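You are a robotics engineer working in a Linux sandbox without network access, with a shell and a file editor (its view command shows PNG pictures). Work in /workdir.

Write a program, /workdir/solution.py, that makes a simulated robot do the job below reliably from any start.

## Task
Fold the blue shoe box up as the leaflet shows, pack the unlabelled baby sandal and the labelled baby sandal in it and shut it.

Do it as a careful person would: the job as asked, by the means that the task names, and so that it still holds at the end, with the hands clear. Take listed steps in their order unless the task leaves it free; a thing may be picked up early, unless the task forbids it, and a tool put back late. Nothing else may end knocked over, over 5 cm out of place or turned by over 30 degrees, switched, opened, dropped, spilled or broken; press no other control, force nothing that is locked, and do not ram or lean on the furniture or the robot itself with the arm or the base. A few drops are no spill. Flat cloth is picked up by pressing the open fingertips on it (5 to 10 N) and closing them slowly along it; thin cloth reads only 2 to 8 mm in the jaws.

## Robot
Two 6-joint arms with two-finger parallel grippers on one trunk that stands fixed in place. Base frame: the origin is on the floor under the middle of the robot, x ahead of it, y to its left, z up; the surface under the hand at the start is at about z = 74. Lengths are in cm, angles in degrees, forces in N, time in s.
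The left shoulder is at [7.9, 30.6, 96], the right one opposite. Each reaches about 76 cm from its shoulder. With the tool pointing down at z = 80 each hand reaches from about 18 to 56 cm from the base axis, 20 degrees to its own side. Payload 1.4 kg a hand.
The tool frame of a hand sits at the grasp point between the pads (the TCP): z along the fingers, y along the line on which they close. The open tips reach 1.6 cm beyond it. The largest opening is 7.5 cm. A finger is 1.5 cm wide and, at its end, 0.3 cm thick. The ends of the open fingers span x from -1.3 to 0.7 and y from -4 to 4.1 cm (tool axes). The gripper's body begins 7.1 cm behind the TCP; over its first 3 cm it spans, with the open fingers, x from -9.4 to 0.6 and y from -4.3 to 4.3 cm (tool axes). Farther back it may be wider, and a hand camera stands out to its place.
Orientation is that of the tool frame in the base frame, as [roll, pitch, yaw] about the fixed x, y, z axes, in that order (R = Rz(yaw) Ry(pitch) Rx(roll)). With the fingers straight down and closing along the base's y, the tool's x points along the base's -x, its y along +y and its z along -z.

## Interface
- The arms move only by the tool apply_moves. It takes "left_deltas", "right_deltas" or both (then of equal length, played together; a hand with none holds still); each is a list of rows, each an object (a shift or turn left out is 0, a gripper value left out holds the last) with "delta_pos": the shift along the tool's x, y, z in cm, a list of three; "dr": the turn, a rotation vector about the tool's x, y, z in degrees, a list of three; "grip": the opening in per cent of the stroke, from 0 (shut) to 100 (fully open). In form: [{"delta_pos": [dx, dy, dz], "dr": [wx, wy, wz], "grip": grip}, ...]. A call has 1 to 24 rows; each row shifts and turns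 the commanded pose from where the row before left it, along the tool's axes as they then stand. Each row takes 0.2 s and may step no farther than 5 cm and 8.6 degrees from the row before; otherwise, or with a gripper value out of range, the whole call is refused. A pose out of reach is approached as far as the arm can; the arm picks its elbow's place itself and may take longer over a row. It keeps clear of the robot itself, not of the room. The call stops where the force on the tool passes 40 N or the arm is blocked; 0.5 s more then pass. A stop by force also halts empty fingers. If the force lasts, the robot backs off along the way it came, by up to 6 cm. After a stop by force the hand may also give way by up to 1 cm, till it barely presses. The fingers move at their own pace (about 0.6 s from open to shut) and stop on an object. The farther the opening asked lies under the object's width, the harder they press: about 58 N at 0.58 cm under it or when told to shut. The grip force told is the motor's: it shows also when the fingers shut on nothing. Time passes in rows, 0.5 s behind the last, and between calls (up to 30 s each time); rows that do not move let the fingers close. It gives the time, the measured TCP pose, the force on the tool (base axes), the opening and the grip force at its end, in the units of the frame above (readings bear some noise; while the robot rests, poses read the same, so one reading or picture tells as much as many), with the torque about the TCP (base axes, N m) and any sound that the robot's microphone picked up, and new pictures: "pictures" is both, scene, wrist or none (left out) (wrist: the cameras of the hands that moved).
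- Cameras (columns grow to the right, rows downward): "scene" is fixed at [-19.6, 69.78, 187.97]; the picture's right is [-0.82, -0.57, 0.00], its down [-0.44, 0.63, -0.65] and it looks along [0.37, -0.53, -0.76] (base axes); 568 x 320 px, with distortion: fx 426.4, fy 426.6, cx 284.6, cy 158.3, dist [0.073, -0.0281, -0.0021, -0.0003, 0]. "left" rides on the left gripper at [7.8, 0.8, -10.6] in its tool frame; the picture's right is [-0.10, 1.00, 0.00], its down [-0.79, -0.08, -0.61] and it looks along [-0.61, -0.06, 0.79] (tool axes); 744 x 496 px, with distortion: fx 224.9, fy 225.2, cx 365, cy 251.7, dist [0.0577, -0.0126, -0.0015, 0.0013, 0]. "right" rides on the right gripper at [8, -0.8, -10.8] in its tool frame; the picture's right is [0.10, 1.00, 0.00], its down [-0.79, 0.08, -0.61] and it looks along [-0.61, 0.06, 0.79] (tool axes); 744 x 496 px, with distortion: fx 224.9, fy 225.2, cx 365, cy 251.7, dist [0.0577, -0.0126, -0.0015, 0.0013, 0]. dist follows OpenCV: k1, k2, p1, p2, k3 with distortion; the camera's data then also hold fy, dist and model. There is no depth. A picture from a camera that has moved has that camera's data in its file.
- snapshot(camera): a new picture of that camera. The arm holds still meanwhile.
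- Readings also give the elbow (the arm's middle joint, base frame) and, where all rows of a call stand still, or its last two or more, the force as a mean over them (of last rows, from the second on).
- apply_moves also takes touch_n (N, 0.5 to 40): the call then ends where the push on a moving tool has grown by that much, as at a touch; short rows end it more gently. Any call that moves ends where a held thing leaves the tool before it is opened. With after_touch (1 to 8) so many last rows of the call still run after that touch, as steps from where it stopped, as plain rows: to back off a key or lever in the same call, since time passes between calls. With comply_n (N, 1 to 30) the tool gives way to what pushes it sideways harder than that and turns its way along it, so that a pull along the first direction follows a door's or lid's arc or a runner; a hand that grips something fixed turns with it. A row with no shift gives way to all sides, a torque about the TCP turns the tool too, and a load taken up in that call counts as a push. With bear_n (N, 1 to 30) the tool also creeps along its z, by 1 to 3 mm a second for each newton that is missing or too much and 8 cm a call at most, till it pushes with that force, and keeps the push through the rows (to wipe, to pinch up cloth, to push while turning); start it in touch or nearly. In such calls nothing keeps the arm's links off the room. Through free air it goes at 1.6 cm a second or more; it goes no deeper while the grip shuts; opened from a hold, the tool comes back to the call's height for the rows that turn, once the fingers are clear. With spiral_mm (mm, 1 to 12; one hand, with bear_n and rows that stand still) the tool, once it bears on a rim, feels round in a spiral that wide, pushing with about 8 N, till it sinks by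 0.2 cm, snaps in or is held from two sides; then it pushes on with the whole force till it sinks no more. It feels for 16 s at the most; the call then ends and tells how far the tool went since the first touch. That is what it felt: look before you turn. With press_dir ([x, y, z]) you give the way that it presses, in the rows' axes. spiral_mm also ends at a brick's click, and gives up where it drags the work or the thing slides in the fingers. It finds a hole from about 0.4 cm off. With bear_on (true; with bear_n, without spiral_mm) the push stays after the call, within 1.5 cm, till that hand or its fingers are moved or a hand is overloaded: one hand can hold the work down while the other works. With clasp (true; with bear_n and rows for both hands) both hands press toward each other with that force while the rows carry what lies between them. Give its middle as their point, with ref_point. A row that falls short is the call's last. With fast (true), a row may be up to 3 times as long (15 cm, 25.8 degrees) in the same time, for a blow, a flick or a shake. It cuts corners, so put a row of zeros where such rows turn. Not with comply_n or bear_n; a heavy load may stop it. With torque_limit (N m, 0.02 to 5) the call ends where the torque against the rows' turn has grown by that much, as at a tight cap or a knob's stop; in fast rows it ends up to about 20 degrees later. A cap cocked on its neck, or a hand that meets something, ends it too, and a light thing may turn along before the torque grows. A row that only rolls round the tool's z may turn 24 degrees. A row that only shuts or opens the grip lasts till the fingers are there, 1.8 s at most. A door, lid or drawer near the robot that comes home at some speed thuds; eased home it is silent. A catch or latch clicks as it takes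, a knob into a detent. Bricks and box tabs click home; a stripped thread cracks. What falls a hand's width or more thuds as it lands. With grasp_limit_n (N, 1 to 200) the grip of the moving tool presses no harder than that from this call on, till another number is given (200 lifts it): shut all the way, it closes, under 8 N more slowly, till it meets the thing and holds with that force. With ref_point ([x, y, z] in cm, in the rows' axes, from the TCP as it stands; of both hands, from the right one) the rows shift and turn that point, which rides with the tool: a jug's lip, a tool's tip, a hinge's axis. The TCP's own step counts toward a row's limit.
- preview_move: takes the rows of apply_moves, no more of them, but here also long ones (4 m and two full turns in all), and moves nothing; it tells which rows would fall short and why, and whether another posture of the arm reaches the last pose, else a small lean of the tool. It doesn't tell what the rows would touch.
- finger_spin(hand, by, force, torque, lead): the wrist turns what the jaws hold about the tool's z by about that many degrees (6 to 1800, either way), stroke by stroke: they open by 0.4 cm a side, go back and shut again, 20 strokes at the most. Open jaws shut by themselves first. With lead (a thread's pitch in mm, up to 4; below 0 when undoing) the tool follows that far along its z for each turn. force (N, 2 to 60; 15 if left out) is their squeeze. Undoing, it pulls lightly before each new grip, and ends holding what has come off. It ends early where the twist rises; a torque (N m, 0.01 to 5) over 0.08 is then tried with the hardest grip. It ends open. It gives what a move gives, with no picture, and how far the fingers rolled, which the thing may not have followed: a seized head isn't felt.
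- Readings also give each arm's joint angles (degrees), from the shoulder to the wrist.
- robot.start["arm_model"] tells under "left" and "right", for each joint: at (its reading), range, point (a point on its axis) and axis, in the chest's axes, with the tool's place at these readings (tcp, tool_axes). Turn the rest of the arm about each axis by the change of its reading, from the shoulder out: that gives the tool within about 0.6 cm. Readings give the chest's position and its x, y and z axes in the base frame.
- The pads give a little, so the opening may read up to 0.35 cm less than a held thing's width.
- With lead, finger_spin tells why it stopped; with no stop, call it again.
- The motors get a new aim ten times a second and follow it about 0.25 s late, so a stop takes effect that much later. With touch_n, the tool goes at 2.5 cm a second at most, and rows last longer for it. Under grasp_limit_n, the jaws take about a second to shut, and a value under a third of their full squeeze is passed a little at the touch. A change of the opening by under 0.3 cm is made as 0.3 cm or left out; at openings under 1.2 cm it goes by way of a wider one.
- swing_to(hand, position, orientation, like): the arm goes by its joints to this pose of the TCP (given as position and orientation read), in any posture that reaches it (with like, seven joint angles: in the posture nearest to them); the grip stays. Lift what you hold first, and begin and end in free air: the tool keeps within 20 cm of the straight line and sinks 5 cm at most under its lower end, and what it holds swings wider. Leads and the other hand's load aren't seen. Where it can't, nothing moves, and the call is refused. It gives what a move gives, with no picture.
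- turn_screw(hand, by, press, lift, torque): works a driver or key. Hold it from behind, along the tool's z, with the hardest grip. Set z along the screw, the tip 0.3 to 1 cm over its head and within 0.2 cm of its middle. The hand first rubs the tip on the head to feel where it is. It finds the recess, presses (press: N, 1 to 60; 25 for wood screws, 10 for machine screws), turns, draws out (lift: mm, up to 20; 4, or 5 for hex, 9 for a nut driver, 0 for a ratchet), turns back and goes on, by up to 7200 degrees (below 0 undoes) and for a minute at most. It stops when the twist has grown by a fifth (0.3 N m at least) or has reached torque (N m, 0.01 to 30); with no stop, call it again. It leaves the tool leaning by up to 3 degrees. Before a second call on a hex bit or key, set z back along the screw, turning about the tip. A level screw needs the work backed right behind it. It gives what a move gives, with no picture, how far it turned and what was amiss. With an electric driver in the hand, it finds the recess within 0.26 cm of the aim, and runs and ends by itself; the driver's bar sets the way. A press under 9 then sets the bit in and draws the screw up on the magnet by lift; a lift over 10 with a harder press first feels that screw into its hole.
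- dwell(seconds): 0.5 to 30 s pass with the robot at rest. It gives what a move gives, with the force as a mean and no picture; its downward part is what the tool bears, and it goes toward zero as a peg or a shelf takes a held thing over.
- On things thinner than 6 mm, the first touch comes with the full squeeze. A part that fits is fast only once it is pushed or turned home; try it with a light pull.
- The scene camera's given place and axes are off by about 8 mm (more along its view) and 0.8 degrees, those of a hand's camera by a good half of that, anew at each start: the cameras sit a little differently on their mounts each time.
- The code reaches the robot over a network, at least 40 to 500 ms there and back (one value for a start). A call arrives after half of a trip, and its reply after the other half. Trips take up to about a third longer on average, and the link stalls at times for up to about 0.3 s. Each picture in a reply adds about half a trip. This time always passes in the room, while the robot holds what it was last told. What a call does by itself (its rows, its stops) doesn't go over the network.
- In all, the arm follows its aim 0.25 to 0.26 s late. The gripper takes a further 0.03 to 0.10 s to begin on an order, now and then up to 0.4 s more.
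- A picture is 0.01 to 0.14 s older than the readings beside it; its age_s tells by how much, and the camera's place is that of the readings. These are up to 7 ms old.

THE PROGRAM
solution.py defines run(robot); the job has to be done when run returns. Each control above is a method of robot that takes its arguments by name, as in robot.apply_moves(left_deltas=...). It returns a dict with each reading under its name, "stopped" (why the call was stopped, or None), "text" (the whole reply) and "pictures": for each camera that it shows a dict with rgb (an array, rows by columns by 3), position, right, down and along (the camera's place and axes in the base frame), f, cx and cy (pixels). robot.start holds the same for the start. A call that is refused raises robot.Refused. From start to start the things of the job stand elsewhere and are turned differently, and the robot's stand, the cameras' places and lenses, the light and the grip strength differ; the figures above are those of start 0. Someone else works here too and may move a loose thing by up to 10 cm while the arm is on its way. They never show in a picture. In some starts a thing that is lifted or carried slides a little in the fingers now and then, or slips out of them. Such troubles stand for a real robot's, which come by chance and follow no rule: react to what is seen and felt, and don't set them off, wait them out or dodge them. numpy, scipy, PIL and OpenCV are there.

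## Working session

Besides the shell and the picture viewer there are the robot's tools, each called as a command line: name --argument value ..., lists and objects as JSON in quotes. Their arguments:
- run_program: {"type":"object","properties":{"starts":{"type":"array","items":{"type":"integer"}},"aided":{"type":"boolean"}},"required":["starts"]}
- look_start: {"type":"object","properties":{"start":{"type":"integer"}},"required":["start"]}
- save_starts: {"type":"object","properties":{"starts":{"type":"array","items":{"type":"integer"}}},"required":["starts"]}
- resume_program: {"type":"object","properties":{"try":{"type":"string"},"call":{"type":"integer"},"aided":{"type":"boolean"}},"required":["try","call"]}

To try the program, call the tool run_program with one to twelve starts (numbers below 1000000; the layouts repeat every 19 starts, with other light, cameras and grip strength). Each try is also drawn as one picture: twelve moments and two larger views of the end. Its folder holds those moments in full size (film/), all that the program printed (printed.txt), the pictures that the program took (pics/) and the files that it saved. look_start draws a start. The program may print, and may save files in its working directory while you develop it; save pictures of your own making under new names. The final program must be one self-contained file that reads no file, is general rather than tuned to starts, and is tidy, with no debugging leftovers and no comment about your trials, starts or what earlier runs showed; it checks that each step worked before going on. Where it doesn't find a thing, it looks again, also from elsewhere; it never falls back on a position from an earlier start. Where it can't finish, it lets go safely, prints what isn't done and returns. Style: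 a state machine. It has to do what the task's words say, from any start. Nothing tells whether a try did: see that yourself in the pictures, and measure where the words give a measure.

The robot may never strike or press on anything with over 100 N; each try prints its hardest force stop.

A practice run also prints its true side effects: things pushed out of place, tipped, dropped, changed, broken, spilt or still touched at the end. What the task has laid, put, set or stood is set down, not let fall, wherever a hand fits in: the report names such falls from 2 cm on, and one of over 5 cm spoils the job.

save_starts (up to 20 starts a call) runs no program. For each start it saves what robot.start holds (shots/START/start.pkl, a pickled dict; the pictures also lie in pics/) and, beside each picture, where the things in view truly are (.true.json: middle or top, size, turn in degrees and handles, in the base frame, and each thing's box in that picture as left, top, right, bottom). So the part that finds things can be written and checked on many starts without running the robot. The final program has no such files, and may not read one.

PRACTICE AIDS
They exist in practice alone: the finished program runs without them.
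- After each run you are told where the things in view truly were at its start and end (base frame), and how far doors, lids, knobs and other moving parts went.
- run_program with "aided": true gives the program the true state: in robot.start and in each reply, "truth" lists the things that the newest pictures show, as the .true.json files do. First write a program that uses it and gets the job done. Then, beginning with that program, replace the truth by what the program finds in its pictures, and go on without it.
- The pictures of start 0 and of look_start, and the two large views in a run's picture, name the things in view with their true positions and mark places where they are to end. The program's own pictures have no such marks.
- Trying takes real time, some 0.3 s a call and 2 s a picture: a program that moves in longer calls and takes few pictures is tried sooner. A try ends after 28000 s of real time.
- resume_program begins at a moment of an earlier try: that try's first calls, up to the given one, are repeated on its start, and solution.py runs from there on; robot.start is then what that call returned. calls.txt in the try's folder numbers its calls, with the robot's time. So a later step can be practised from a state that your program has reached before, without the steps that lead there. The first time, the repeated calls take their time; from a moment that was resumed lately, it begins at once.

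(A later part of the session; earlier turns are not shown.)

```bash
cd /workdir && cat s/h_job.py
```

```text
# ---------------------------------------------------------------- handling the sandals

SLOTS = (4.3, -3.0)  # where the sandals lie across the box, along its y
PAIR = 150  # two sandals cover more than this area, one less
SOLE = 4.15  # jaws that shut farther have only the soft upper of a sandal
GRIP_HEIGHT, SHIFT, CARRY = 1.8, 5, 10.5  # fingertip heights: to take, to lay aside, to pack


def card_rims(place, names=HINGES):
    """The outlines of panels of the flat blank at this place, on the table."""
    rims = np.vstack([PANELS[name].rim[::2] for name in names])
    return (rims @ rot_z(place[2]).T)[:, :2] + place[:2]


def gap(a, b):
    return np.linalg.norm(a[:, None, :2] - b[:, :2], axis=2).min()


def above(hand, sandal, height):
    """A stop over a sandal, with the heading along it that needs the least roll of the wrist."""
    ahead = outward(hand, sandal.p)
    return upright(hand, sandal.p + UP * height, ahead + wrap(sandal.heading - ahead, 180))


class Handling(Folding):
    """Finds, lifts and sets down the sandals."""

    def scout(self, hand):
        """Views of this hand's side of the table, and the sandals that they show there."""
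        views, found = [], []
        for x, y in ((40, 42), (54, 40), (38, 54), (24, 48), (24, 22)):
            p = vec(x, y * SIDE[hand], self.level(21))
            self.arms.travel(hand, *upright(hand, p, 0, 8), height=self.level(14), grip=7.5, rest=2)
            views.append(self.view(hand))
            found += [sandal for sandal in see_sandals(views[-1], self.level(0))
                      if (sandal.p[1] - PACK_PLACE[1]) * SIDE[hand] > 0 and sandal.area < PAIR
                      and max(abs(self.box.local(sandal.p))) > 11]
            if found and len(views) > 1:
                break
        return views, sorted(found, key=lambda sandal: abs(sandal.area - 82))

    def offset_in_jaws(self, hand, view):
        """How far along the tool's x the middle of the sandal between the jaws lies."""
        spots = np.mgrid[-2:14:0.1, -1.2:1.3:0.3, 0.6:0.7].reshape(3, -1).T
        points = self.arms.at(hand, 0 * TIP) + spots @ self.arms.axes(hand).T
        lime = view.at(view.lime, points[None])[0] > 0.9
        offset = spots[lime, 0].max(initial=0) - SANDAL_END
        self.note('offset %.1f fill %.2f' % (offset, lime.mean()), hand, sandals=True)
        require(abs(offset) < 3.5, 'no sandal lies well between the jaws')
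        return offset

    def lift(self, hand, sandal, height):
        """Looks at a sandal till it lies under the hand, takes it and raises it."""
        arms = self.arms
        for _ in range(4):
            arms.travel(hand, *above(hand, sandal, 12.5), height=self.level(12), grip=7.5, rest=2)
            seen = see_sandals(self.view(hand), self.level(0))
            require(seen, 'a sandal is not where it was')
            before, sandal = sandal, min(seen, key=lambda s: np.linalg.norm(s.p - sandal.p))
            self.note('sandal %s %.0f a%.0f' % (sandal.p.round(1), sandal.heading, sandal.area), hand, sandals=True)
            if (np.linalg.norm(sandal.p - before.p) < 2
                    and abs(wrap(sandal.heading - before.heading, 180)) < 20):
                break
        p, R = above(hand, sandal, GRIP_HEIGHT)
        p = p + UP * max(4 * abs(R[2, 1]) - 1, 0)
        arms.travel(hand, *backed(hand, p, R, 8)[0])
        arms.follow(hand, backed(hand, p, R, 6, 4.5, 3, 1.5, 0.5, 0), rest=2)
        self.note('around', hand, sandals=True)
        require(arms.at(hand)[2] < p[2] + 1.8, 'the fingers landed on a sandal')
        self.offset_in_jaws(hand, self.view(hand))
        arms.jaws(hand, 0, grasp_limit_n=25)
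        if 2 < arms.width[hand] < SOLE:
            self.note('regrip', hand, sandals=True)
            arms.jaws(hand, 7.5)
            arms.jaws(hand, 0)
        self.taken = hand, p, R
        arms.follow(hand, raised(hand, p, R, *sweep(1, height - GRIP_HEIGHT, 2.5)))
        self.note('lifted', hand, sandals=True)
        require(arms.width[hand] > 2, 'the jaws missed a sandal')

    def set_down(self, hand, p, R, short=3.2):
        """Lowers the sandal till it rests and lets go, unless it stays too far short of p."""
        arms = self.arms
        stops = raised(hand, p, R, *sweep(max(arms.at(hand)[2] - p[2], 2), 2, 2), 1, 0.4, 0)
        arms.follow(hand, stops + [(p, R, -2 * UP)], rest=2)
        self.note('down', hand, sandals=True)
        if arms.at(hand)[2] > p[2] + short:
            arms.follow(hand, stops[::-1])
            raise Trouble('a sandal meets something on its way down')
        arms.jaws(hand, 7.5, grasp_limit_n=200)
        self.taken = None
        arms.follow(hand, backed(hand, p, R, 1, 3, 6, 9, 11), rest=2)

    def in_the_way(self, hand, sandal, margin=0):
        """Whether a sandal lies where the blank slides, the hands fold or the lid will stand."""
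        start = self.box.place
        path = np.vstack([card_rims(start + (WORK_PLACE - start) * part) for part in (0, 0.3, 0.7)])
        work = np.vstack([card_rims(WORK_PLACE), card_rims(WORK_PLACE - (0, 8, 0), FRONT_PANELS)])
        if gap(sandal.spine(), path) < 3 + margin or gap(sandal.spine(), work) < 6.5 + margin:
            return True
        p, R = above(hand, sandal, GRIP_HEIGHT)
        return gap(p - np.outer((0, 9, 18), R[:, 2]), card_rims(PACK_PLACE, ['lid'])) < 8.5 + margin

    def free_spot(self, hand, views):
        """A place for a sandal on bare table, out of the way and within easy reach."""
        footprint = np.mgrid[-8:9:2, -6:7:2, 0:1].reshape(3, -1).T
        spots = [Sandal(vec(x, y * SIDE[hand], self.level(0)), heading, 0)
                 for x in range(36, 65, 2) for y in range(26, 60, 2) for heading in (0, 90)]
        spots.sort(key=lambda spot: np.linalg.norm(spot.p - shoulder(hand)) + spot.heading / 20)
        bare = [cv2.dilate((view.table | view.green).astype(np.uint8), np.ones((9, 9)))
                for view in views]
        for spot in spots:
            points = spot.p + footprint @ rot_z(spot.heading).T
            seen = np.max([view.at(mask, points[None]) for view, mask in zip(views, bare)], 0)
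            if seen.mean() > 0.97 and not self.in_the_way(hand, spot, 1):
                return spot
        raise Trouble('there is no room to lay a sandal aside')

    def lay_aside(self, hand):
        """Moves the sandal on this side out of the way, if it is in it."""
        for _ in range(4):
            views, sandals = self.scout(hand)
            self.note('scouted %s' % [(s.p.round(1), round(s.heading)) for s in sandals], hand, sandals=True)
            if not sandals or not self.in_the_way(hand, sandals[0]):
                self.go_home(hand)
                return
            spot = self.free_spot(hand, views)
            self.lift(hand, sandals[0], SHIFT)
            self.arms.line(hand, *above(hand, spot, SHIFT))
            self.set_down(hand, *above(hand, spot, GRIP_HEIGHT))
        raise Trouble('a sandal stays in the way')

    def contents(self):
        """The sandals that lie in the box; two that touch show as one of twice the area."""
        self.hover('right', 0, 0, 15, 90)
        inside = [sandal for sandal in see_sandals(self.look('right'), self.level(0))
                  if max(abs(self.box.local(sandal.p))) < 9 and sandal.area > 50]
        self.note('contents %s' % [(fmt(self.box.local(s.p)), round(s.heading - self.box.yaw), round(s.area)) for s in inside], 'right', sandals=True)
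        return inside

    def lies_well(self, sandal):
        """Whether a sandal lies flat between the walls and, if alone, leaves room for the other."""
        x, y, _ = abs(self.box.local(sandal.p))
        aside = y > 1.6 and abs(wrap(sandal.heading - self.box.yaw, 180)) < 25
        return x < 3 and y < 6.8 and (aside or PAIR < sandal.area < 250)

    def stow(self, hand, sandal, slot):
        """Carries a sandal past the raised lid and sets it down in the box."""
        arms, box = self.arms, self.box
        self.lift(hand, sandal, CARRY)
        if hand == 'left':
            for x, y, heading in ((32, 34, -60), (29, 3, -80)):
                arms.line(hand, *upright(hand, vec(x, y, self.level(CARRY + 2)), heading))
        arms.line(hand, *upright(hand, box.at(0, slot, CARRY), box.yaw), rest=2)
        require(arms.width[hand] > 2, 'a sandal slipped out of the jaws')
        offset = self.offset_in_jaws(hand, self.look(hand))
        require(self.box_near(PACK_PLACE, (5, 5, 15)), 'the box has moved away')
        self.set_down(hand, *upright(hand, box.at(offset, slot, GRIP_HEIGHT + CARD), box.yaw))
        self.go_home(hand)


# ---------------------------------------------------------------- the state machine

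class State(Enum):
    """Each state is worked by the method of Job that bears its name."""
    SEARCH = 'finding the blank'
    CALIBRATE = 'calibrating the arms'
    LAY_OUT = 'laying the blank out'
    FAR_SIDE = 'folding the far side up'
    NEAR_SIDE = 'folding the near side up'
    EARS = 'turning the ears in'
    FRONT = 'folding and locking the front wall'
    BACK = 'folding the back wall up'
    WINGS = 'folding the wings of the lid'
    FLAP = 'folding the flap of the lid'
    PACK = 'packing the sandals'
    SHUT = 'shutting the lid'
    DONE = 'done'


class Job(Handling):
    """The states; each checks its result and gives the state that follows."""

    def search(self):
        for hand in SIDE:
            self.arms.swing(hand, HOME[hand], DOWN)
        self.locate(range(-180, 180, 6))
        if abs(self.box.yaw) > 90:
            x, y, yaw = self.box.place
            self.arms.mirror()
            self.calibration = Calibration(self.arms)
            self.box.put((x, -y, wrap(180 - yaw)))
        return State.CALIBRATE

    def calibrate(self):
        self.survey()
        return State.LAY_OUT

    def lay_out(self):
        for hand in SIDE:
            self.lay_aside(hand)
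        self.overview()
        self.go_home('right')
        self.place_blank((0.8, 1.3, 2.2))
        self.survey()
        return State.FAR_SIDE

    def loosen_far_side(self):
        """Holds the far side down and pries the rest of the blank up."""
        self.hold(FAR_HOLD)
        self.look_at(NEAR_PRY)
        self.pry(NEAR_PRY, 30, (19, 33))
        self.release()

    def loosen_near_side(self):
        """Holds the near side down, clear of the table's edge, and lifts the far side."""
        standing = self.box.angles['far side']
        self.take(FAR_SIDE, {})
        self.drag(FAR_SIDE, INLAND_PLACE)
        self.hold(NEAR_HOLD)
        self.box.put(INLAND_PLACE)
        self.bend(FAR_SIDE, [{'near side': a, 'far side': standing - a * 0.66}
                             for a in sweep(0, 46, 4)], flat='near side')
        self.lift_hold()
        self.arms.line('left', self.box.at(-12, 24, 9), self.arms.axes('left'))
        self.go_home('left')
        self.drag(FAR_SIDE, WORK_PLACE)
        self.leave(FAR_SIDE)
        self.go_home('right')

    def fold_side(self, name, loosen):
        hold, stroke = RAISING[name]
        self.place_blank()
        if self.box.angles[name] < 5:
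            loosen()
            self.box.angles[name] = 10
            self.save('ajar_' + name.split()[0])
        self.hold(hold)
        for attempt in range(4):
            self.look_at(stroke, scan(name, range(0, 121, 15)))
            angle = self.box.angles[name]
            if angle > 80:
                self.box.angles.update({ear: -8 for ear in PANELS if PANELS[ear].parent == name})
                self.release()
                return
            require(angle >= 5 or not attempt, 'the %s lies flat again' % name)
            self.crease(stroke, max(angle, 9))
        raise Trouble('the %s does not stay up' % name)

    def far_side(self):
        self.fold_side('far side', self.loosen_far_side)
        return State.NEAR_SIDE

    def near_side(self):
        self.fold_side('near side', self.loosen_near_side)
        return State.EARS

    def ears(self):
        self.place_blank()
        self.hold(EAR_HOLD, 14)
        for _ in range(3):
            for pinch in EARS:
                name, side = pinch.panel, PANELS[pinch.panel].parent
                if self.box.angles[name] < 68:
                    turns = sweep(max(self.box.angles[name], 15), 147, 6)
                    leans = np.interp(turns, (15, 50), (88 + pinch.way % 90, 88))
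                    self.swing_by(pinch, [{name: a, side: b} for a, b in zip(turns, leans)],
                                  back=abs(turns - 90).argmin())
            self.overview(*(scan(pinch.panel, (-10, 15, 40, 65, 85, 105)) for pinch in EARS))
            if all(self.box.angles[pinch.panel] >= 68 for pinch in EARS):
                self.release()
                return State.FRONT
        raise Trouble('an ear does not stay in')

    def loosen_front(self):
        """Tips the blank forward by an ear, so that the table creases the front wall."""
        self.swing_by(EARS[0], [{'base': a, 'front wall': a} for a in sweep(0, 38, 4)], back=0)
        self.box.angles['front wall'] = 12

    def front(self):
        arms, box = self.arms, self.box
        self.look_at_front()
        self.place_blank()
        if box.angles['front wall'] < 20 and self.look_at_front(-20) < 1.2:
            self.loosen_front()
            require(self.look_at_front(-20) > 0.9, 'the front wall lies flat again')
            self.save('ajar_front')
        self.go_home('right')
        self.hold(FRONT_HOLD)
        if box.angles['front wall'] < 80:
            self.look_at_front(-20)
            arms.clicks = 0
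            self.roll_front()
            self.save('rolled')
            for force in (24, 21, 18, 24, 27):
                if arms.clicks < 2:
                    with suppress(Stopped):
                        self.lock_front(force)
            self.withdraw('right')
            self.look_at_front()
            require(arms.clicks >= 2 or box.angles['front wall'] >= 80, 'the tabs do not go home')
        box.angles.update({name: 90 for name in HINGES if 'front' in name or 'side' in name
                           or name in ('wall top', 'inner wall')})
        self.release()
        return State.BACK

    def back(self):
        """Tips the tray so that the flap can be taken, and swings the back wall up by it."""
        arms, box = self.arms, self.box
        self.turn_tray(39.5, -12.5, -6, 20)
        poses = []
        for a in sweep(24, 90, 6):
            p, R = self.grasp(FLAP, {'base': 0, 'back wall': a, 'lid': a / 12, 'flap': -a / 12})
            poses.append((p + UP * TAUT * (a - 24) / 66, R))
        arms.travel('left', *backed('left', *poses[0], 8)[0], height=self.level(14), grip=7.5)
        arms.follow('left', backed('left', *poses[0], 6, 4, 2, 0, -1), rest=1)
        self.turn_tray(39.5, -12.5, -6)
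        self.pinch(FLAP, poses[0])
        arms.follow('left', poses)
        box.angles.update({'back wall': 25, 'lid': 3})
        arms.wait(10)
        self.note('back up', 'left')
        arms.follow('left', poses[1:][::-1])
        self.withdraw('left')
        self.look_at_lid(scan('back wall', range(2, 60, 6)))
        require(box.angles['back wall'] > 15, 'the back wall lies flat again')
        return State.WINGS

    def wings(self):
        for _ in range(3):
            self.go_behind_lid()
            slope = sum(self.box.angles[name] for name in SWAYING)
            self.turn_tray(41.5, -17, 22, np.clip(49 - slope, 0, 25))
            for pinch in WINGS:
                if self.box.angles[pinch.panel] < 78:
                    turns = sweep(max(self.box.angles[pinch.panel], 0), 147, 6)
                    self.swing_by(pinch, [{pinch.panel: a} for a in turns],
                                  back=abs(turns - 87).argmin(), clear=10)
                    self.go_behind_lid()
            self.turn_tray(39.5, -12.5, -20)
            self.look_at_lid(*(scan(pinch.panel, range(0, 106, 15)) for pinch in WINGS))
            if all(self.box.angles[pinch.panel] >= 78 for pinch in WINGS):
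                return State.FLAP
        raise Trouble('a wing does not stay up')

    def flap(self):
        self.turn_tray(39.5, -12.5, -20)
        back, lid, start = (self.box.angles[name] for name in (*SWAYING, 'flap'))
        start, top = max(start, 0), min(54 - lid, 50)
        states = [{'flap': start, 'back wall': a} for a in sweep(back, top, 6)]
        states += [{'flap': a, 'back wall': top - a / 7} for a in sweep(start, 120, 6)]
        self.go_behind_lid()
        self.swing_by(FLAP, states, back=-9, seconds=3)
        self.box.angles['back wall'] = back
        self.look_at_lid(scan('flap', range(0, 106, 15)))
        require(self.box.angles['flap'] > 50, 'the flap does not stay folded')
        self.go_home('left')
        self.place_tray()
        return State.PACK

    def pack(self):
        hands, box = sorted(SIDE, key=self.arms.real), self.box
        for _ in range(6):
            inside = self.contents()
            if not self.box_near(PACK_PLACE, (3, 3, 9)):
                self.place_tray()
                continue
            astray = [sandal for sandal in inside if not self.lies_well(sandal)]
            across = sum(box.local(sandal.p)[1] for sandal in inside if self.lies_well(sandal))
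            slot = SLOTS[int(across > 0)]
            if astray:
                self.stow('right', astray[0], slot)
                continue
            if sum(sandal.area for sandal in inside) > PAIR:
                return State.SHUT
            self.go_home('right')
            for hand in hands[::-1] if inside else hands:
                sandals = self.scout(hand)[1]
                if sandals:
                    self.stow(hand, sandals[0], slot)
                    break
                self.go_home(hand)
            else:
                raise Trouble('a sandal is nowhere to be seen')
        raise Trouble('the sandals do not lie in the box')

    def shut(self):
        if not self.is_shut():
            self.lower_lid()
            if self.tuck_flap():
                self.press_lid(4)
            self.go_home('right')
        self.box.angles.update(LID_STATES[0])
        self.hover('left', -14, -2, 18, 0, 10)
        self.look('left', LID_STATES)
        self.go_home('left')
        require(self.is_shut(), 'the lid does not stay shut')
        return State.DONE

    def let_go(self):
        """Sets down what is carried and takes the hands clear, the one that holds the box last."""
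        holder = 'left' if self.held else 'right'
        failures = Trouble, self.arms.robot.Refused
        if self.taken and self.arms.width[self.taken[0]] > 2:
            hand, p, R = self.taken
            with suppress(*failures):
                self.arms.travel(hand, *backed(hand, p, R, 9)[0], height=self.clearance())
                self.set_down(hand, p, R, short=np.inf)
        for hand in (OTHER[holder], holder):
            with suppress(*failures):
                if hand == 'right' and self.tray is not None:
                    self.turn_tray(*self.tray[:3])
            with suppress(*failures):
                if hand == 'left' and self.held:
                    self.lift_hold()
                else:
                    self.withdraw(hand)
            with suppress(*failures):
                self.go_home(hand)
            with suppress(*failures):
                self.arms.swing(hand, HOME[hand], DOWN)
        self.held = self.tray = self.taken = None
        self.box.angles['base'] = 0

    def work(self, state):
        """Goes from state to state; one that fails is begun anew after a fresh look."""
        failures, lost = Counter(), False
        while state is not State.DONE:
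            try:
                self.save(state, lost)
                if lost and state is not State.SEARCH:
                    self.locate(self.box.yaw + np.arange(-42, 43, 6))
                state, lost = getattr(self, state.name.lower())(), False
            except (Trouble, self.arms.robot.Refused) as trouble:
                print('%s: %s' % (state.value, trouble))
                self.note('TROUBLE %s: %s' % (state.name, trouble))
                self.let_go()
                failures[state], lost = failures[state] + 1, True
                if failures[state] > 6:
                    left = list(State)[list(State).index(state):-1]
                    print('Not done: ' + ', '.join(step.value for step in left))
                    return
        print('The sandals are packed and the box is shut.')


def run(robot):
    Job(robot).work(State.SEARCH)
```

```bash
cd /workdir && cat s/g_fold.py
```

```text
# ---------------------------------------------------------------- folding card

MOST_GIVE = 11.5  # an arm that stays farther behind its command counts as blocked

# Front wall's angle, inner wall's angle to it, lean of the tool, push ahead, push up.
LIFTING = ((0, 12, 38, 1.5, 0), (3, 19, 38, 2, 1), (7, 26, 38, 2.2, 1.5), (12, 32, 38, 2.4, 1.6),
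           (18, 35, 36, 2.4, 1.2), (26, 35, 33, 2.2, 0.7), (35, 35, 30, 2.2, 0.3))
# The same, after the opening of the jaws.
ROLLING = ((2, 48, 35, 24, 2, 0), (4, 60, 35, 20, 2, -0.3), (6, 72, 35, 16, 2, -0.5),
           (7.5, 82, 35, 14, 2.2, -0.8), (7.5, 87, 43, 14, 3, -2), (7.5, 87, 55, 14, 2.5, -3.5),
           (7.5, 87, 68, 14, 2, -4), (7.5, 87, 80, 14, 1.8, -4.2), (7.5, 87, 92, 14, 1.5, -4.5),
           (6.8, 87, 104, 13, 1.5, -4.5), (5.8, 87, 116, 10, 1.5, -4.5), (5, 88, 128, 6, 1.5, -4),
           (4.2, 88, 140, 2, 1.5, -3.5), (3.2, 89, 152, 0, 1.5, -3))


class Folding(Workplace):
    """The ways in which the hands hold, slide and fold the card."""

    def hold(self, hold, force=22):
        self.hover('left', hold.x, hold.y, 9, *hold[2:], grip=0)
        self.look('left')
        p = self.box.at(hold.x, hold.y, CARD)
        R = self.pose('left', p, *hold[2:])
        while np.linalg.norm(self.arms.order('left', TIP, p, R, -force * UP)[0] - p) > MOST_GIVE:
            force -= 1
        self.held = p, R
        self.arms.follow('left', landing(p, R, force), rest=2)
        self.note('held %d' % force, 'left')
        require(np.linalg.norm(self.arms.at('left') - p) < 2.5, 'the fingers missed the card')

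    def lift_hold(self):
        p, R = self.held
        self.arms.follow('left', [(p, R, -4 * UP)] + raised('left', p, R, 0, 2, 5))
        self.held = None

    def release(self):
        """Takes the free hand away, then the one that holds."""
        self.go_home('right')
        self.lift_hold()
        self.go_home('left')

    def slide(self, goal):
        """Drags the blank to a place with the fingertips of both hands."""
        arms, box, start = self.arms, self.box, self.box.place
        spots = {'left': vec(-2, 22, CARD), 'right': vec(-2, -13.5, CARD)}

        def stop(hand, part, force=None):
            x, y, yaw = start + (goal - start) * part
            p = vec(x, y, box.origin[2]) + rot_z(yaw) @ spots[hand]
            return p, within_reach(hand, p, facing(-85 * SIDE[hand], 5), margin=14), force

        for hand in reversed(SIDE):
            p, R, _ = stop(hand, 0)
            arms.travel(hand, p + 3 * UP, R, height=self.clearance(), grip=0)
        ways = {hand: stop(hand, 1)[0] - stop(hand, 0)[0] for hand in SIDE}
        pulls = {hand: 3 * way / max(np.linalg.norm(way), 1) for hand, way in ways.items()}
        parts = sweep(0, 1, 1.2 / max(*map(np.linalg.norm, ways.values()), 1))
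        plan = [(0, 0, 0), (0, 3, 0), (0, 5, 0), (0, 5, 0)] + [(part, 5, 1) for part in parts]
        arms.play({hand: [arms.order(hand, TIP, *stop(hand, part, pull * pulls[hand] - press * UP))
                          for part, press, pull in plan] for hand in SIDE}, rest=2)
        lifts = {hand: (arms.at(hand), arms.axes(hand)) for hand in SIDE}
        arms.play({hand: [arms.order(hand, TIP, p, R, -3 * UP)]
                   + [arms.order(hand, TIP, p + z * UP, R) for z in (0, 1.5, 4, 8, 11)]
                   for hand, (p, R) in lifts.items()})
        near, far = lifts['right'][0], lifts['left'][0]
        box.yaw = bearing(far - near) - 90
        box.origin[:2] = (near - box.axes @ spots['right'])[:2]
        self.go_home('left')

    def place_blank(self, tolerance=(1.8, 2.5, 4.5)):
        """Brings the blank to where it is folded, unless it lies there."""
        for leniency in (1, 1, 1.1, 1.2, 1.4, 1.6, 1.8):
            if self.box_near(WORK_PLACE, vec(*tolerance) * leniency):
                return
            if self.box.angles['far side'] > 60:
                self.take(FAR_SIDE, {})
                self.drag(FAR_SIDE, WORK_PLACE)
                self.leave(FAR_SIDE)
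            else:
                self.slide(WORK_PLACE + 0.2 * (WORK_PLACE - self.box.place))
            try:
                self.overview()
                self.go_home('right')
            except Trouble:
                self.locate(range(-60, 61, 6))
        raise Trouble('the blank does not slide to where it can be folded')

    def arc(self, stroke):
        """The point on the hinge, the way from it at any angle, and the tool axes at any lean."""
        box, out = self.box, self.box.axes @ stroke.out
        return (box.at(*stroke.hinge, CARD), lambda angle: vec(*cos_sin(angle)) @ [out, UP],
                lambda lean: box.axes @ stroke.axes(lean))

    def look_at(self, stroke, *scans):
        hinge, way, leaning = self.arc(stroke)
        p = hinge + way(0) * (stroke.length - 2) + 11 * UP
        self.arms.travel('right', p, within_reach('right', p, leaning(0)), height=self.level(9),
                         grip=7.5, rest=2)
        self.look('right', *scans)

    def touch_down(self, stroke, R, opening):
        """Sets the finger on the table beside the edge; gives its depth and the force to bear."""
        arms, hand, pad = self.arms, 'right', stroke.pad(opening)
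        hinge, way, _ = self.arc(stroke)
        start = hinge + way(0) * (stroke.length + 1.4)
        arms.travel(hand, start + 6 * UP, R, pad, grip=opening)
        arms.follow(hand, landing(start, R, 6), pad, rest=2)
        sunk = (start - arms.at(hand, pad))[2]
        return UP * min(sunk, 0.9), UP * (-3.5 if sunk < 0.9 else 0)

    def pry(self, stroke, top, leans):
        """Carries an edge up on the shut fingers by friction and back, which leaves a crease ajar.

        The fingers lean over the card, from the first lean to the second, to keep their bite.
        """
        arms, hand, pad, length = self.arms, 'right', stroke.pad(0), stroke.length
        hinge, way, leaning = self.arc(stroke)
        depth, bear = self.touch_down(stroke, leaning(leans[0]), 0)
        to_hold = self.held[0] - hinge - way(0) * length
        aside = way(0) - to_hold / (to_hold @ way(0))

        def stop(angle, force, gap=0, bear=0):
            return (hinge - depth + way(angle) * (length + gap),
                    leaning(np.interp(angle, (0, top), leans)), bear + (aside - way(angle)) * force)

        arms.follow(hand, [stop(0, force, gap, bear) for gap, force in
                           ((1, 0), (0.4, 1.5), (0, 3), (0, 4.5), (0, 6))], pad, rest=2)
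        self.note('pushed %.2f' % depth[2], hand, pad)
        for angles in ((0, 1, 2, 4, 6, 9, 12), sweep(15, top, 3)):
            arms.follow(hand, [stop(a, 6) for a in angles], pad)
            self.note('pried', hand, pad)
            if np.linalg.norm(arms.at(hand, pad) + depth - hinge) < length - 2.5:
                break
        else:
            arms.wait(8)
            angles = sweep(top - 3, 3, 4)
            arms.follow(hand, [stop(a, 3 + 3 * a / top) for a in angles], pad)
        arms.follow(hand, [stop(angles[-1], *row) for row in ((1, 0), (0, 2), (0, 3))], pad)
        arms.line(hand, arms.at(hand) + 7 * UP, leaning(0))

    def crease(self, stroke, first):
        """Gets behind a panel that is ajar and folds it far over, so that it stays upright."""
        arms, hand, length, pad = self.arms, 'right', stroke.length, stroke.pad(3)
        hinge, way, leaning = self.arc(stroke)
        R, middle = leaning(-5), max(first - 15, 60)

        def behind(angle):
            return hinge + way(angle) * (length - 2.2)

        if first < 60:
            depth, _ = self.touch_down(stroke, R, 7.5)

            def under(angle):
                return hinge - depth + way(angle) * length - UP * min(2.2, angle / 22 + 0.6)

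            angles = sweep(first, middle - 5, 5)
            pushes = np.interp(angles, (9, 18, 40, 70), (3, 6.5, 6.5, 3.5))
            arms.follow(hand, [(under(9) + way(0) * 1.2, R), (under(first) + way(0) * 0.5, R)]
                        + [(under(a), R, -way(0) * push) for a, push in zip(angles, pushes)],
                        stroke.pad(7.5))
        else:
            arms.travel(hand, behind(middle) + way(0) * 3, R, pad, height=self.level(10), grip=3)
        self.note('half', hand, stroke.pad(7.5))
        arms.follow(hand, [(behind(a), R, way(a + 90) * 3.5) for a in sweep(middle, 140, 9)]
                    + [(behind(143), R, -way(0) * push * 0.4 - UP * push) for push in (6, 9, 12.5)],
                    pad, grip=3)
        arms.wait(10)
        self.note('creased', hand, pad)
        arms.follow(hand, [(behind(140), R, -UP * 5)]
                    + [(behind(a), R) for a in (135, 120, 105, 90, 72)]
                    + [(behind(72) + UP * z, R) for z in (2, 5)], pad)

    def grasp(self, pinch, angles, flat=None):
        """Place and axes of the tool on the pinched panel at these hinge angles."""
        p, R = self.box.on_panel(pinch.panel, pinch.x, pinch.y, angles, flat)
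        return p, R @ pinch.axes

    def pinch(self, pinch, pose):
        self.arms.follow(pinch.hand, [pose], grip=0, rest=4)
        self.note('pinched', pinch.hand)
        require(0.07 < self.arms.width[pinch.hand] < 0.9, 'the jaws missed the ' + pinch.panel)

    def take(self, pinch, state, clear=8):
        """Looks at a panel from this far off and pinches it, in the tool axes of a state."""
        arms, hand = self.arms, pinch.hand
        arms.travel(hand, *backed(hand, *self.grasp(pinch, state), clear)[0],
                    height=self.level(10), grip=pinch.opening, rest=2)
        self.look(hand)
        pose = self.grasp(pinch, state)
        arms.follow(hand, backed(hand, self.grasp(pinch, {})[0], pose[1], *sweep(clear - 2, 0, 2)),
                    rest=1)
        self.pinch(pinch, pose)

    def bend(self, pinch, states, back=0, seconds=10, flat=None):
        """Takes the hinges through the states by a pinched panel, and back to one of them."""
        poses = [self.grasp(pinch, state, flat) for state in states]
        self.arms.follow(pinch.hand, poses)
        self.arms.wait(seconds)
        self.note('bent', pinch.hand)
        self.arms.follow(pinch.hand, poses[back:][::-1])
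        self.box.angles.update(states[back])

    def drag(self, pinch, goal):
        """Slides the blank to a place by a pinched panel."""
        start, stops = self.box.place, []
        for part in sweep(0, 1, 0.15):
            self.box.put(start + (goal - start) * part)
            stops.append(self.grasp(pinch, {}))
        self.arms.follow(pinch.hand, stops, rest=2)
        self.arms.settle(pinch.hand, *stops[-1])

    def leave(self, pinch, clear=8):
        stops = backed(pinch.hand, *self.grasp(pinch, {}), 0, 0, 0, *sweep(2, clear - 1, 3))
        self.arms.follow(pinch.hand, stops, grip=4)

    def swing_by(self, pinch, states, back, clear=8, seconds=10):
        self.take(pinch, states[0], clear)
        self.bend(pinch, states, back, seconds)
        self.leave(pinch, clear)

    def look_at_front(self, y=-11):
        """Sees how the front is folded; gives the height of the inner wall's edge."""
        self.hover('right', -1, y, 13, 0, 8)
        self.look('right', FRONT_STATES)
        return self.box.on_panel('inner wall', 0, -22.8)[0][2] - self.level(0)

    def roll_front(self):
        """Folds the inner wall over the ears, one finger inside and one outside the front wall."""
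        arms, box = self.arms, self.box

        def stop(y, finger, front, over, lean, ahead, up):
            over = max(over, box.angles['wall top'] + box.angles['inner wall'])
            state = {'front wall': front, 'wall top': over * 0.7, 'inner wall': over * 0.3}
            p, R = box.on_panel('inner wall', -4, y, state)
            axes = box.axes @ facing(0, 0, lean)
            return p - R[:, 2] * 0.15 - axes @ finger, axes, box.axes @ vec(0, ahead, up)

        wedge = vec(0, 0.7, -1.3)
        R = box.axes @ facing(0, 0, 38)
        p = box.at(-4, -23.6, 0.1)
        arms.travel('right', p + 6 * UP, R, height=self.level(9), grip=0)
        arms.follow('right', [(p + z * UP, R) for z in (4, 2.4, 1.4, 0.7, 0.3, 0, 0)]
                    + [stop(-22.8, wedge, *row) for row in LIFTING], rest=1)
        self.note('lifted', 'right')
        for opening, *row in ROLLING:
            arms.follow('right', [stop(-20.7, vec(0, opening / 2, 0), *row)], grip=opening, rest=1)
            self.note('roll %d %d' % tuple(row[:2]), 'right', TIP + vec(0, opening / 2, 0), every=3)

    def lock_front(self, force):
        """Pinches the inner wall in, then presses it down with the palm between slack jaws."""
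        arms, box = self.arms, self.box
        R = box.axes @ facing(0, -20)

        def work(opening, *rows, **options):
            stops = [(box.at(-5.5, -8.75, z) + R @ (PALM - TIP), R, box.axes @ vec(0, 1.5, -press))
                     for z, press in rows]
            arms.follow('right', stops, PALM, grip=opening, rest=3, **options)
            self.note('lock %s F%s' % (opening, fmt(arms.reply[arms.real('right') + '_contact_force'])), 'right')
            require(arms.width['right'] > 0.4, 'the jaws missed the front wall')

        work(3, (4, 0))
        work(1.6, (4, 0), (4, 0), (3.4, 0))
        work(0, (3.4, 0), grasp_limit_n=40)
        work(1.05, (3, 0), (2.6, 0), *((2.2, press) for press in sweep(2, force, 2.8)))
        for opening in (1.05, 2):
            arms.wait(3)
            work(0, (2.2, force))
            work(opening, (2.2, force))
        work(3, (2.2, 10), (2.6, 0), (4, 0), grasp_limit_n=200)

    def on_front(self):
        p, R = self.grasp(FRONT, {'front wall': 90})
        return p + R[:, 1] * 0.3, R

    def take_front(self):
        """Grips the tray by its front wall."""
        arms = self.arms
        if self.tray is None:
            arms.travel('right', *backed('right', *self.on_front(), 8)[0], height=self.level(11),
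                        grip=5, rest=2)
            self.look('right')
            arms.follow('right', backed('right', *self.on_front(), 6, 4, 2, 0), rest=1)
            arms.jaws('right', 0)
            require(0.4 < arms.width['right'] < 1.3, 'the jaws missed the front wall')
            self.tray = np.r_[self.box.place, 0]

    def turn_tray(self, x, y, yaw, tip=0):
        """Slides the tray to a place by its front wall, tips it forward and bears on it."""
        self.take_front()
        box, start, goal, stops = self.box, self.tray, vec(x, y, yaw, tip), []
        for part in sweep(0, 1, 1 / max(*abs(goal - start) / vec(2, 2, 4, 4), 1)):
            *box.origin[:2], box.yaw, box.angles['base'] = start + (goal - start) * part
            stops.append(self.on_front())
        self.tray = goal
        self.arms.follow('right', stops + [(*stops[-1], -UP * push) for push in (2, 5, 8)], rest=1)
        self.note('turned', 'right')
        require(self.arms.width['right'] > 0.4, 'the front wall slipped out of the jaws')

    def place_tray(self):
        """Slides the tray to where it is packed and shut, and lets go of it."""
        self.turn_tray(*PACK_PLACE)
        self.box.put(PACK_PLACE)
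        self.tray = None
        self.arms.follow('right', [self.on_front()])
        self.withdraw('right')

    def look_at_lid(self, *scans):
        self.hover('left', -13, 21, max(self.box.top() + 4, 19), 0, 10)
        self.look('left', *scans)

    def on_lid(self, back, lid, along, push, pull=0):
        """A stop for the left fingers on the lid's outer face, or behind its end while low."""
        box, angles = self.box, {'back wall': back, 'lid': lid}
        R = box.axes @ facing(0, 0, -np.interp(back + lid, (66, 90), (36, 25)))
        p, axes = box.on_panel('lid', -4, 15.72 + along, angles)
        p = p - axes[:, 2] * 0.3
        if back + lid < 66:
            p = box.on_panel('lid', -4, 32.98, angles)[0] + R @ vec(0, 1.2, 3.5)
        return p, within_reach('left', p, R), axes[:, 2] * push - box.axes[:, 1] * pull

    def on_front_of(self, *places):
        """Stops for the right fingers, which point down at the front of the box."""
        return [(self.box.at(0, y, z), self.box.axes @ facing(90, 45)) for y, z in places]

    def lower_lid(self):
        """Swings the back wall up and the lid half over, while the right fingers stop the box.

        The left fingers slide toward the lid's crease as they push, which keeps the box down.
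        """
        arms, box = self.arms, self.box
        self.hover('right', 0, -10, 14, 90, 10, grip=4)
        self.look('right')
        arms.follow('right', self.on_front_of((-13, 11), (-11.5, 4), (-9.3, 3.5)), HEEL)
        self.look_at_lid(LID_POSES)
        back, lid = box.angles['back wall'], box.angles['lid']

        def over(first, last):
            return [self.on_lid(90, a, np.interp(a, (lid, lid + 30), (14, 11)), 1)
                    for a in sweep(first, last, 6)]

        p, R, _ = self.on_lid(back, lid, 14, 0)
        starts = [p + box.axes @ vec(0, y, z) for y, z in ((5, 10), (4.5, 4), (3, 0))]
        starts = [(start, within_reach('left', start, R)) for start in starts]
        arms.travel('left', *starts[0], height=self.clearance(), grip=0)
        arms.follow('left', starts + [self.on_lid(a, lid, 14, 0.7) for a in sweep(back, 90, 6)]
                    + over(lid, max(lid, 38)), rest=1)
        self.note('half', 'left')
        arms.follow('right', self.on_front_of((-13, 4), (-16, 6), (-17, 12), (-16, 19)), HEEL)
        arms.follow('left', over(max(lid, 38), 51), rest=2)
        box.angles.update({'back wall': 90, 'lid': 52})
        self.note('lowered', 'left')

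    def tuck_flap(self):
        """The right fingers push the flap in behind the front wall while the left lower the lid."""
        arms, box = self.arms, self.box

        def on_flap(lid, flap, along, push=0, gap=0.1):
            state = {'back wall': 90, 'lid': lid, 'flap': flap}
            p, R = box.on_panel('flap', 0, 32.98 + along, state)
            return p - R[:, 2] * gap, box.axes @ facing(90, 45), R[:, 2] * push

        self.look('right')
        _, y, z = box.local(arms.at('left') - box.on_panel('lid', 0, 15.72, {'back wall': 90})[0]
                            + box.origin)
        lid, flap = bearing(vec(z, -y)) + 1.5, min(box.angles['flap'], 68)
        require(40 < lid < 64, 'the lid is not under the fingers')
        arms.follow('right', [on_flap(lid, flap, 4.4, gap=gap) for gap in (4, 1.5)], HEEL, rest=1)
        self.note('before %.0f %.0f' % (lid, flap), 'right', HEEL)
        arms.follow('right', [on_flap(lid + 5 * part, flap + (117 - flap) * part, 4.4, 2.5 * part)
                              for part in sweep(0, 1, 0.125)], HEEL, rest=1)
        self.note('folded', 'right', HEEL)
        rows = [(a, np.interp(a, (66, 76), (117, 108)), np.interp(a, (lid + 5, 70), (4.4, 3.4)),
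                 2.5) for a in sweep(lid + 5, 76, 2)]
        arms.play({'left': [arms.order('left', TIP, *self.on_lid(90, row[0] - 1, 11, 1.8, 1))
                            for row in rows],
                   'right': [arms.order('right', HEEL, *on_flap(*row)) for row in rows]}, rest=2)
        self.note('tucked', 'right', HEEL)
        height = box.local(arms.at('right', HEEL))[2]
        arms.play({'left': [arms.order('left', TIP, *self.on_lid(90, 78, 11, 2))] * 2,
                   'right': [arms.order('right', HEEL, *stop)
                             for stop in [on_flap(76, 95, 3.4), *self.on_front_of((-13, 11))]]})
        return height < 10

    def press_lid(self, force):
        """Presses the lid down with the left fingers and lifts them off."""
        self.arms.follow('left', [self.on_lid(90, lid, 11, push) for lid, push in
                                  ((80, 2.5), (83, 3), (86, 3), (88, 3), (89, force))], rest=3)
        self.arms.wait(5)
        self.note('pressed', 'left')
        self.arms.follow('left', backed('left', *self.on_lid(90, 90, 11, 0)[:2], 0, 2, 6, 12))

    def is_shut(self):
        """Whether the lid's front edge is down at the front wall."""
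        _, y, z = self.box.local(self.box.on_panel('lid', 0, 32.98)[0])
        return y < -7 and z < 7.9
```

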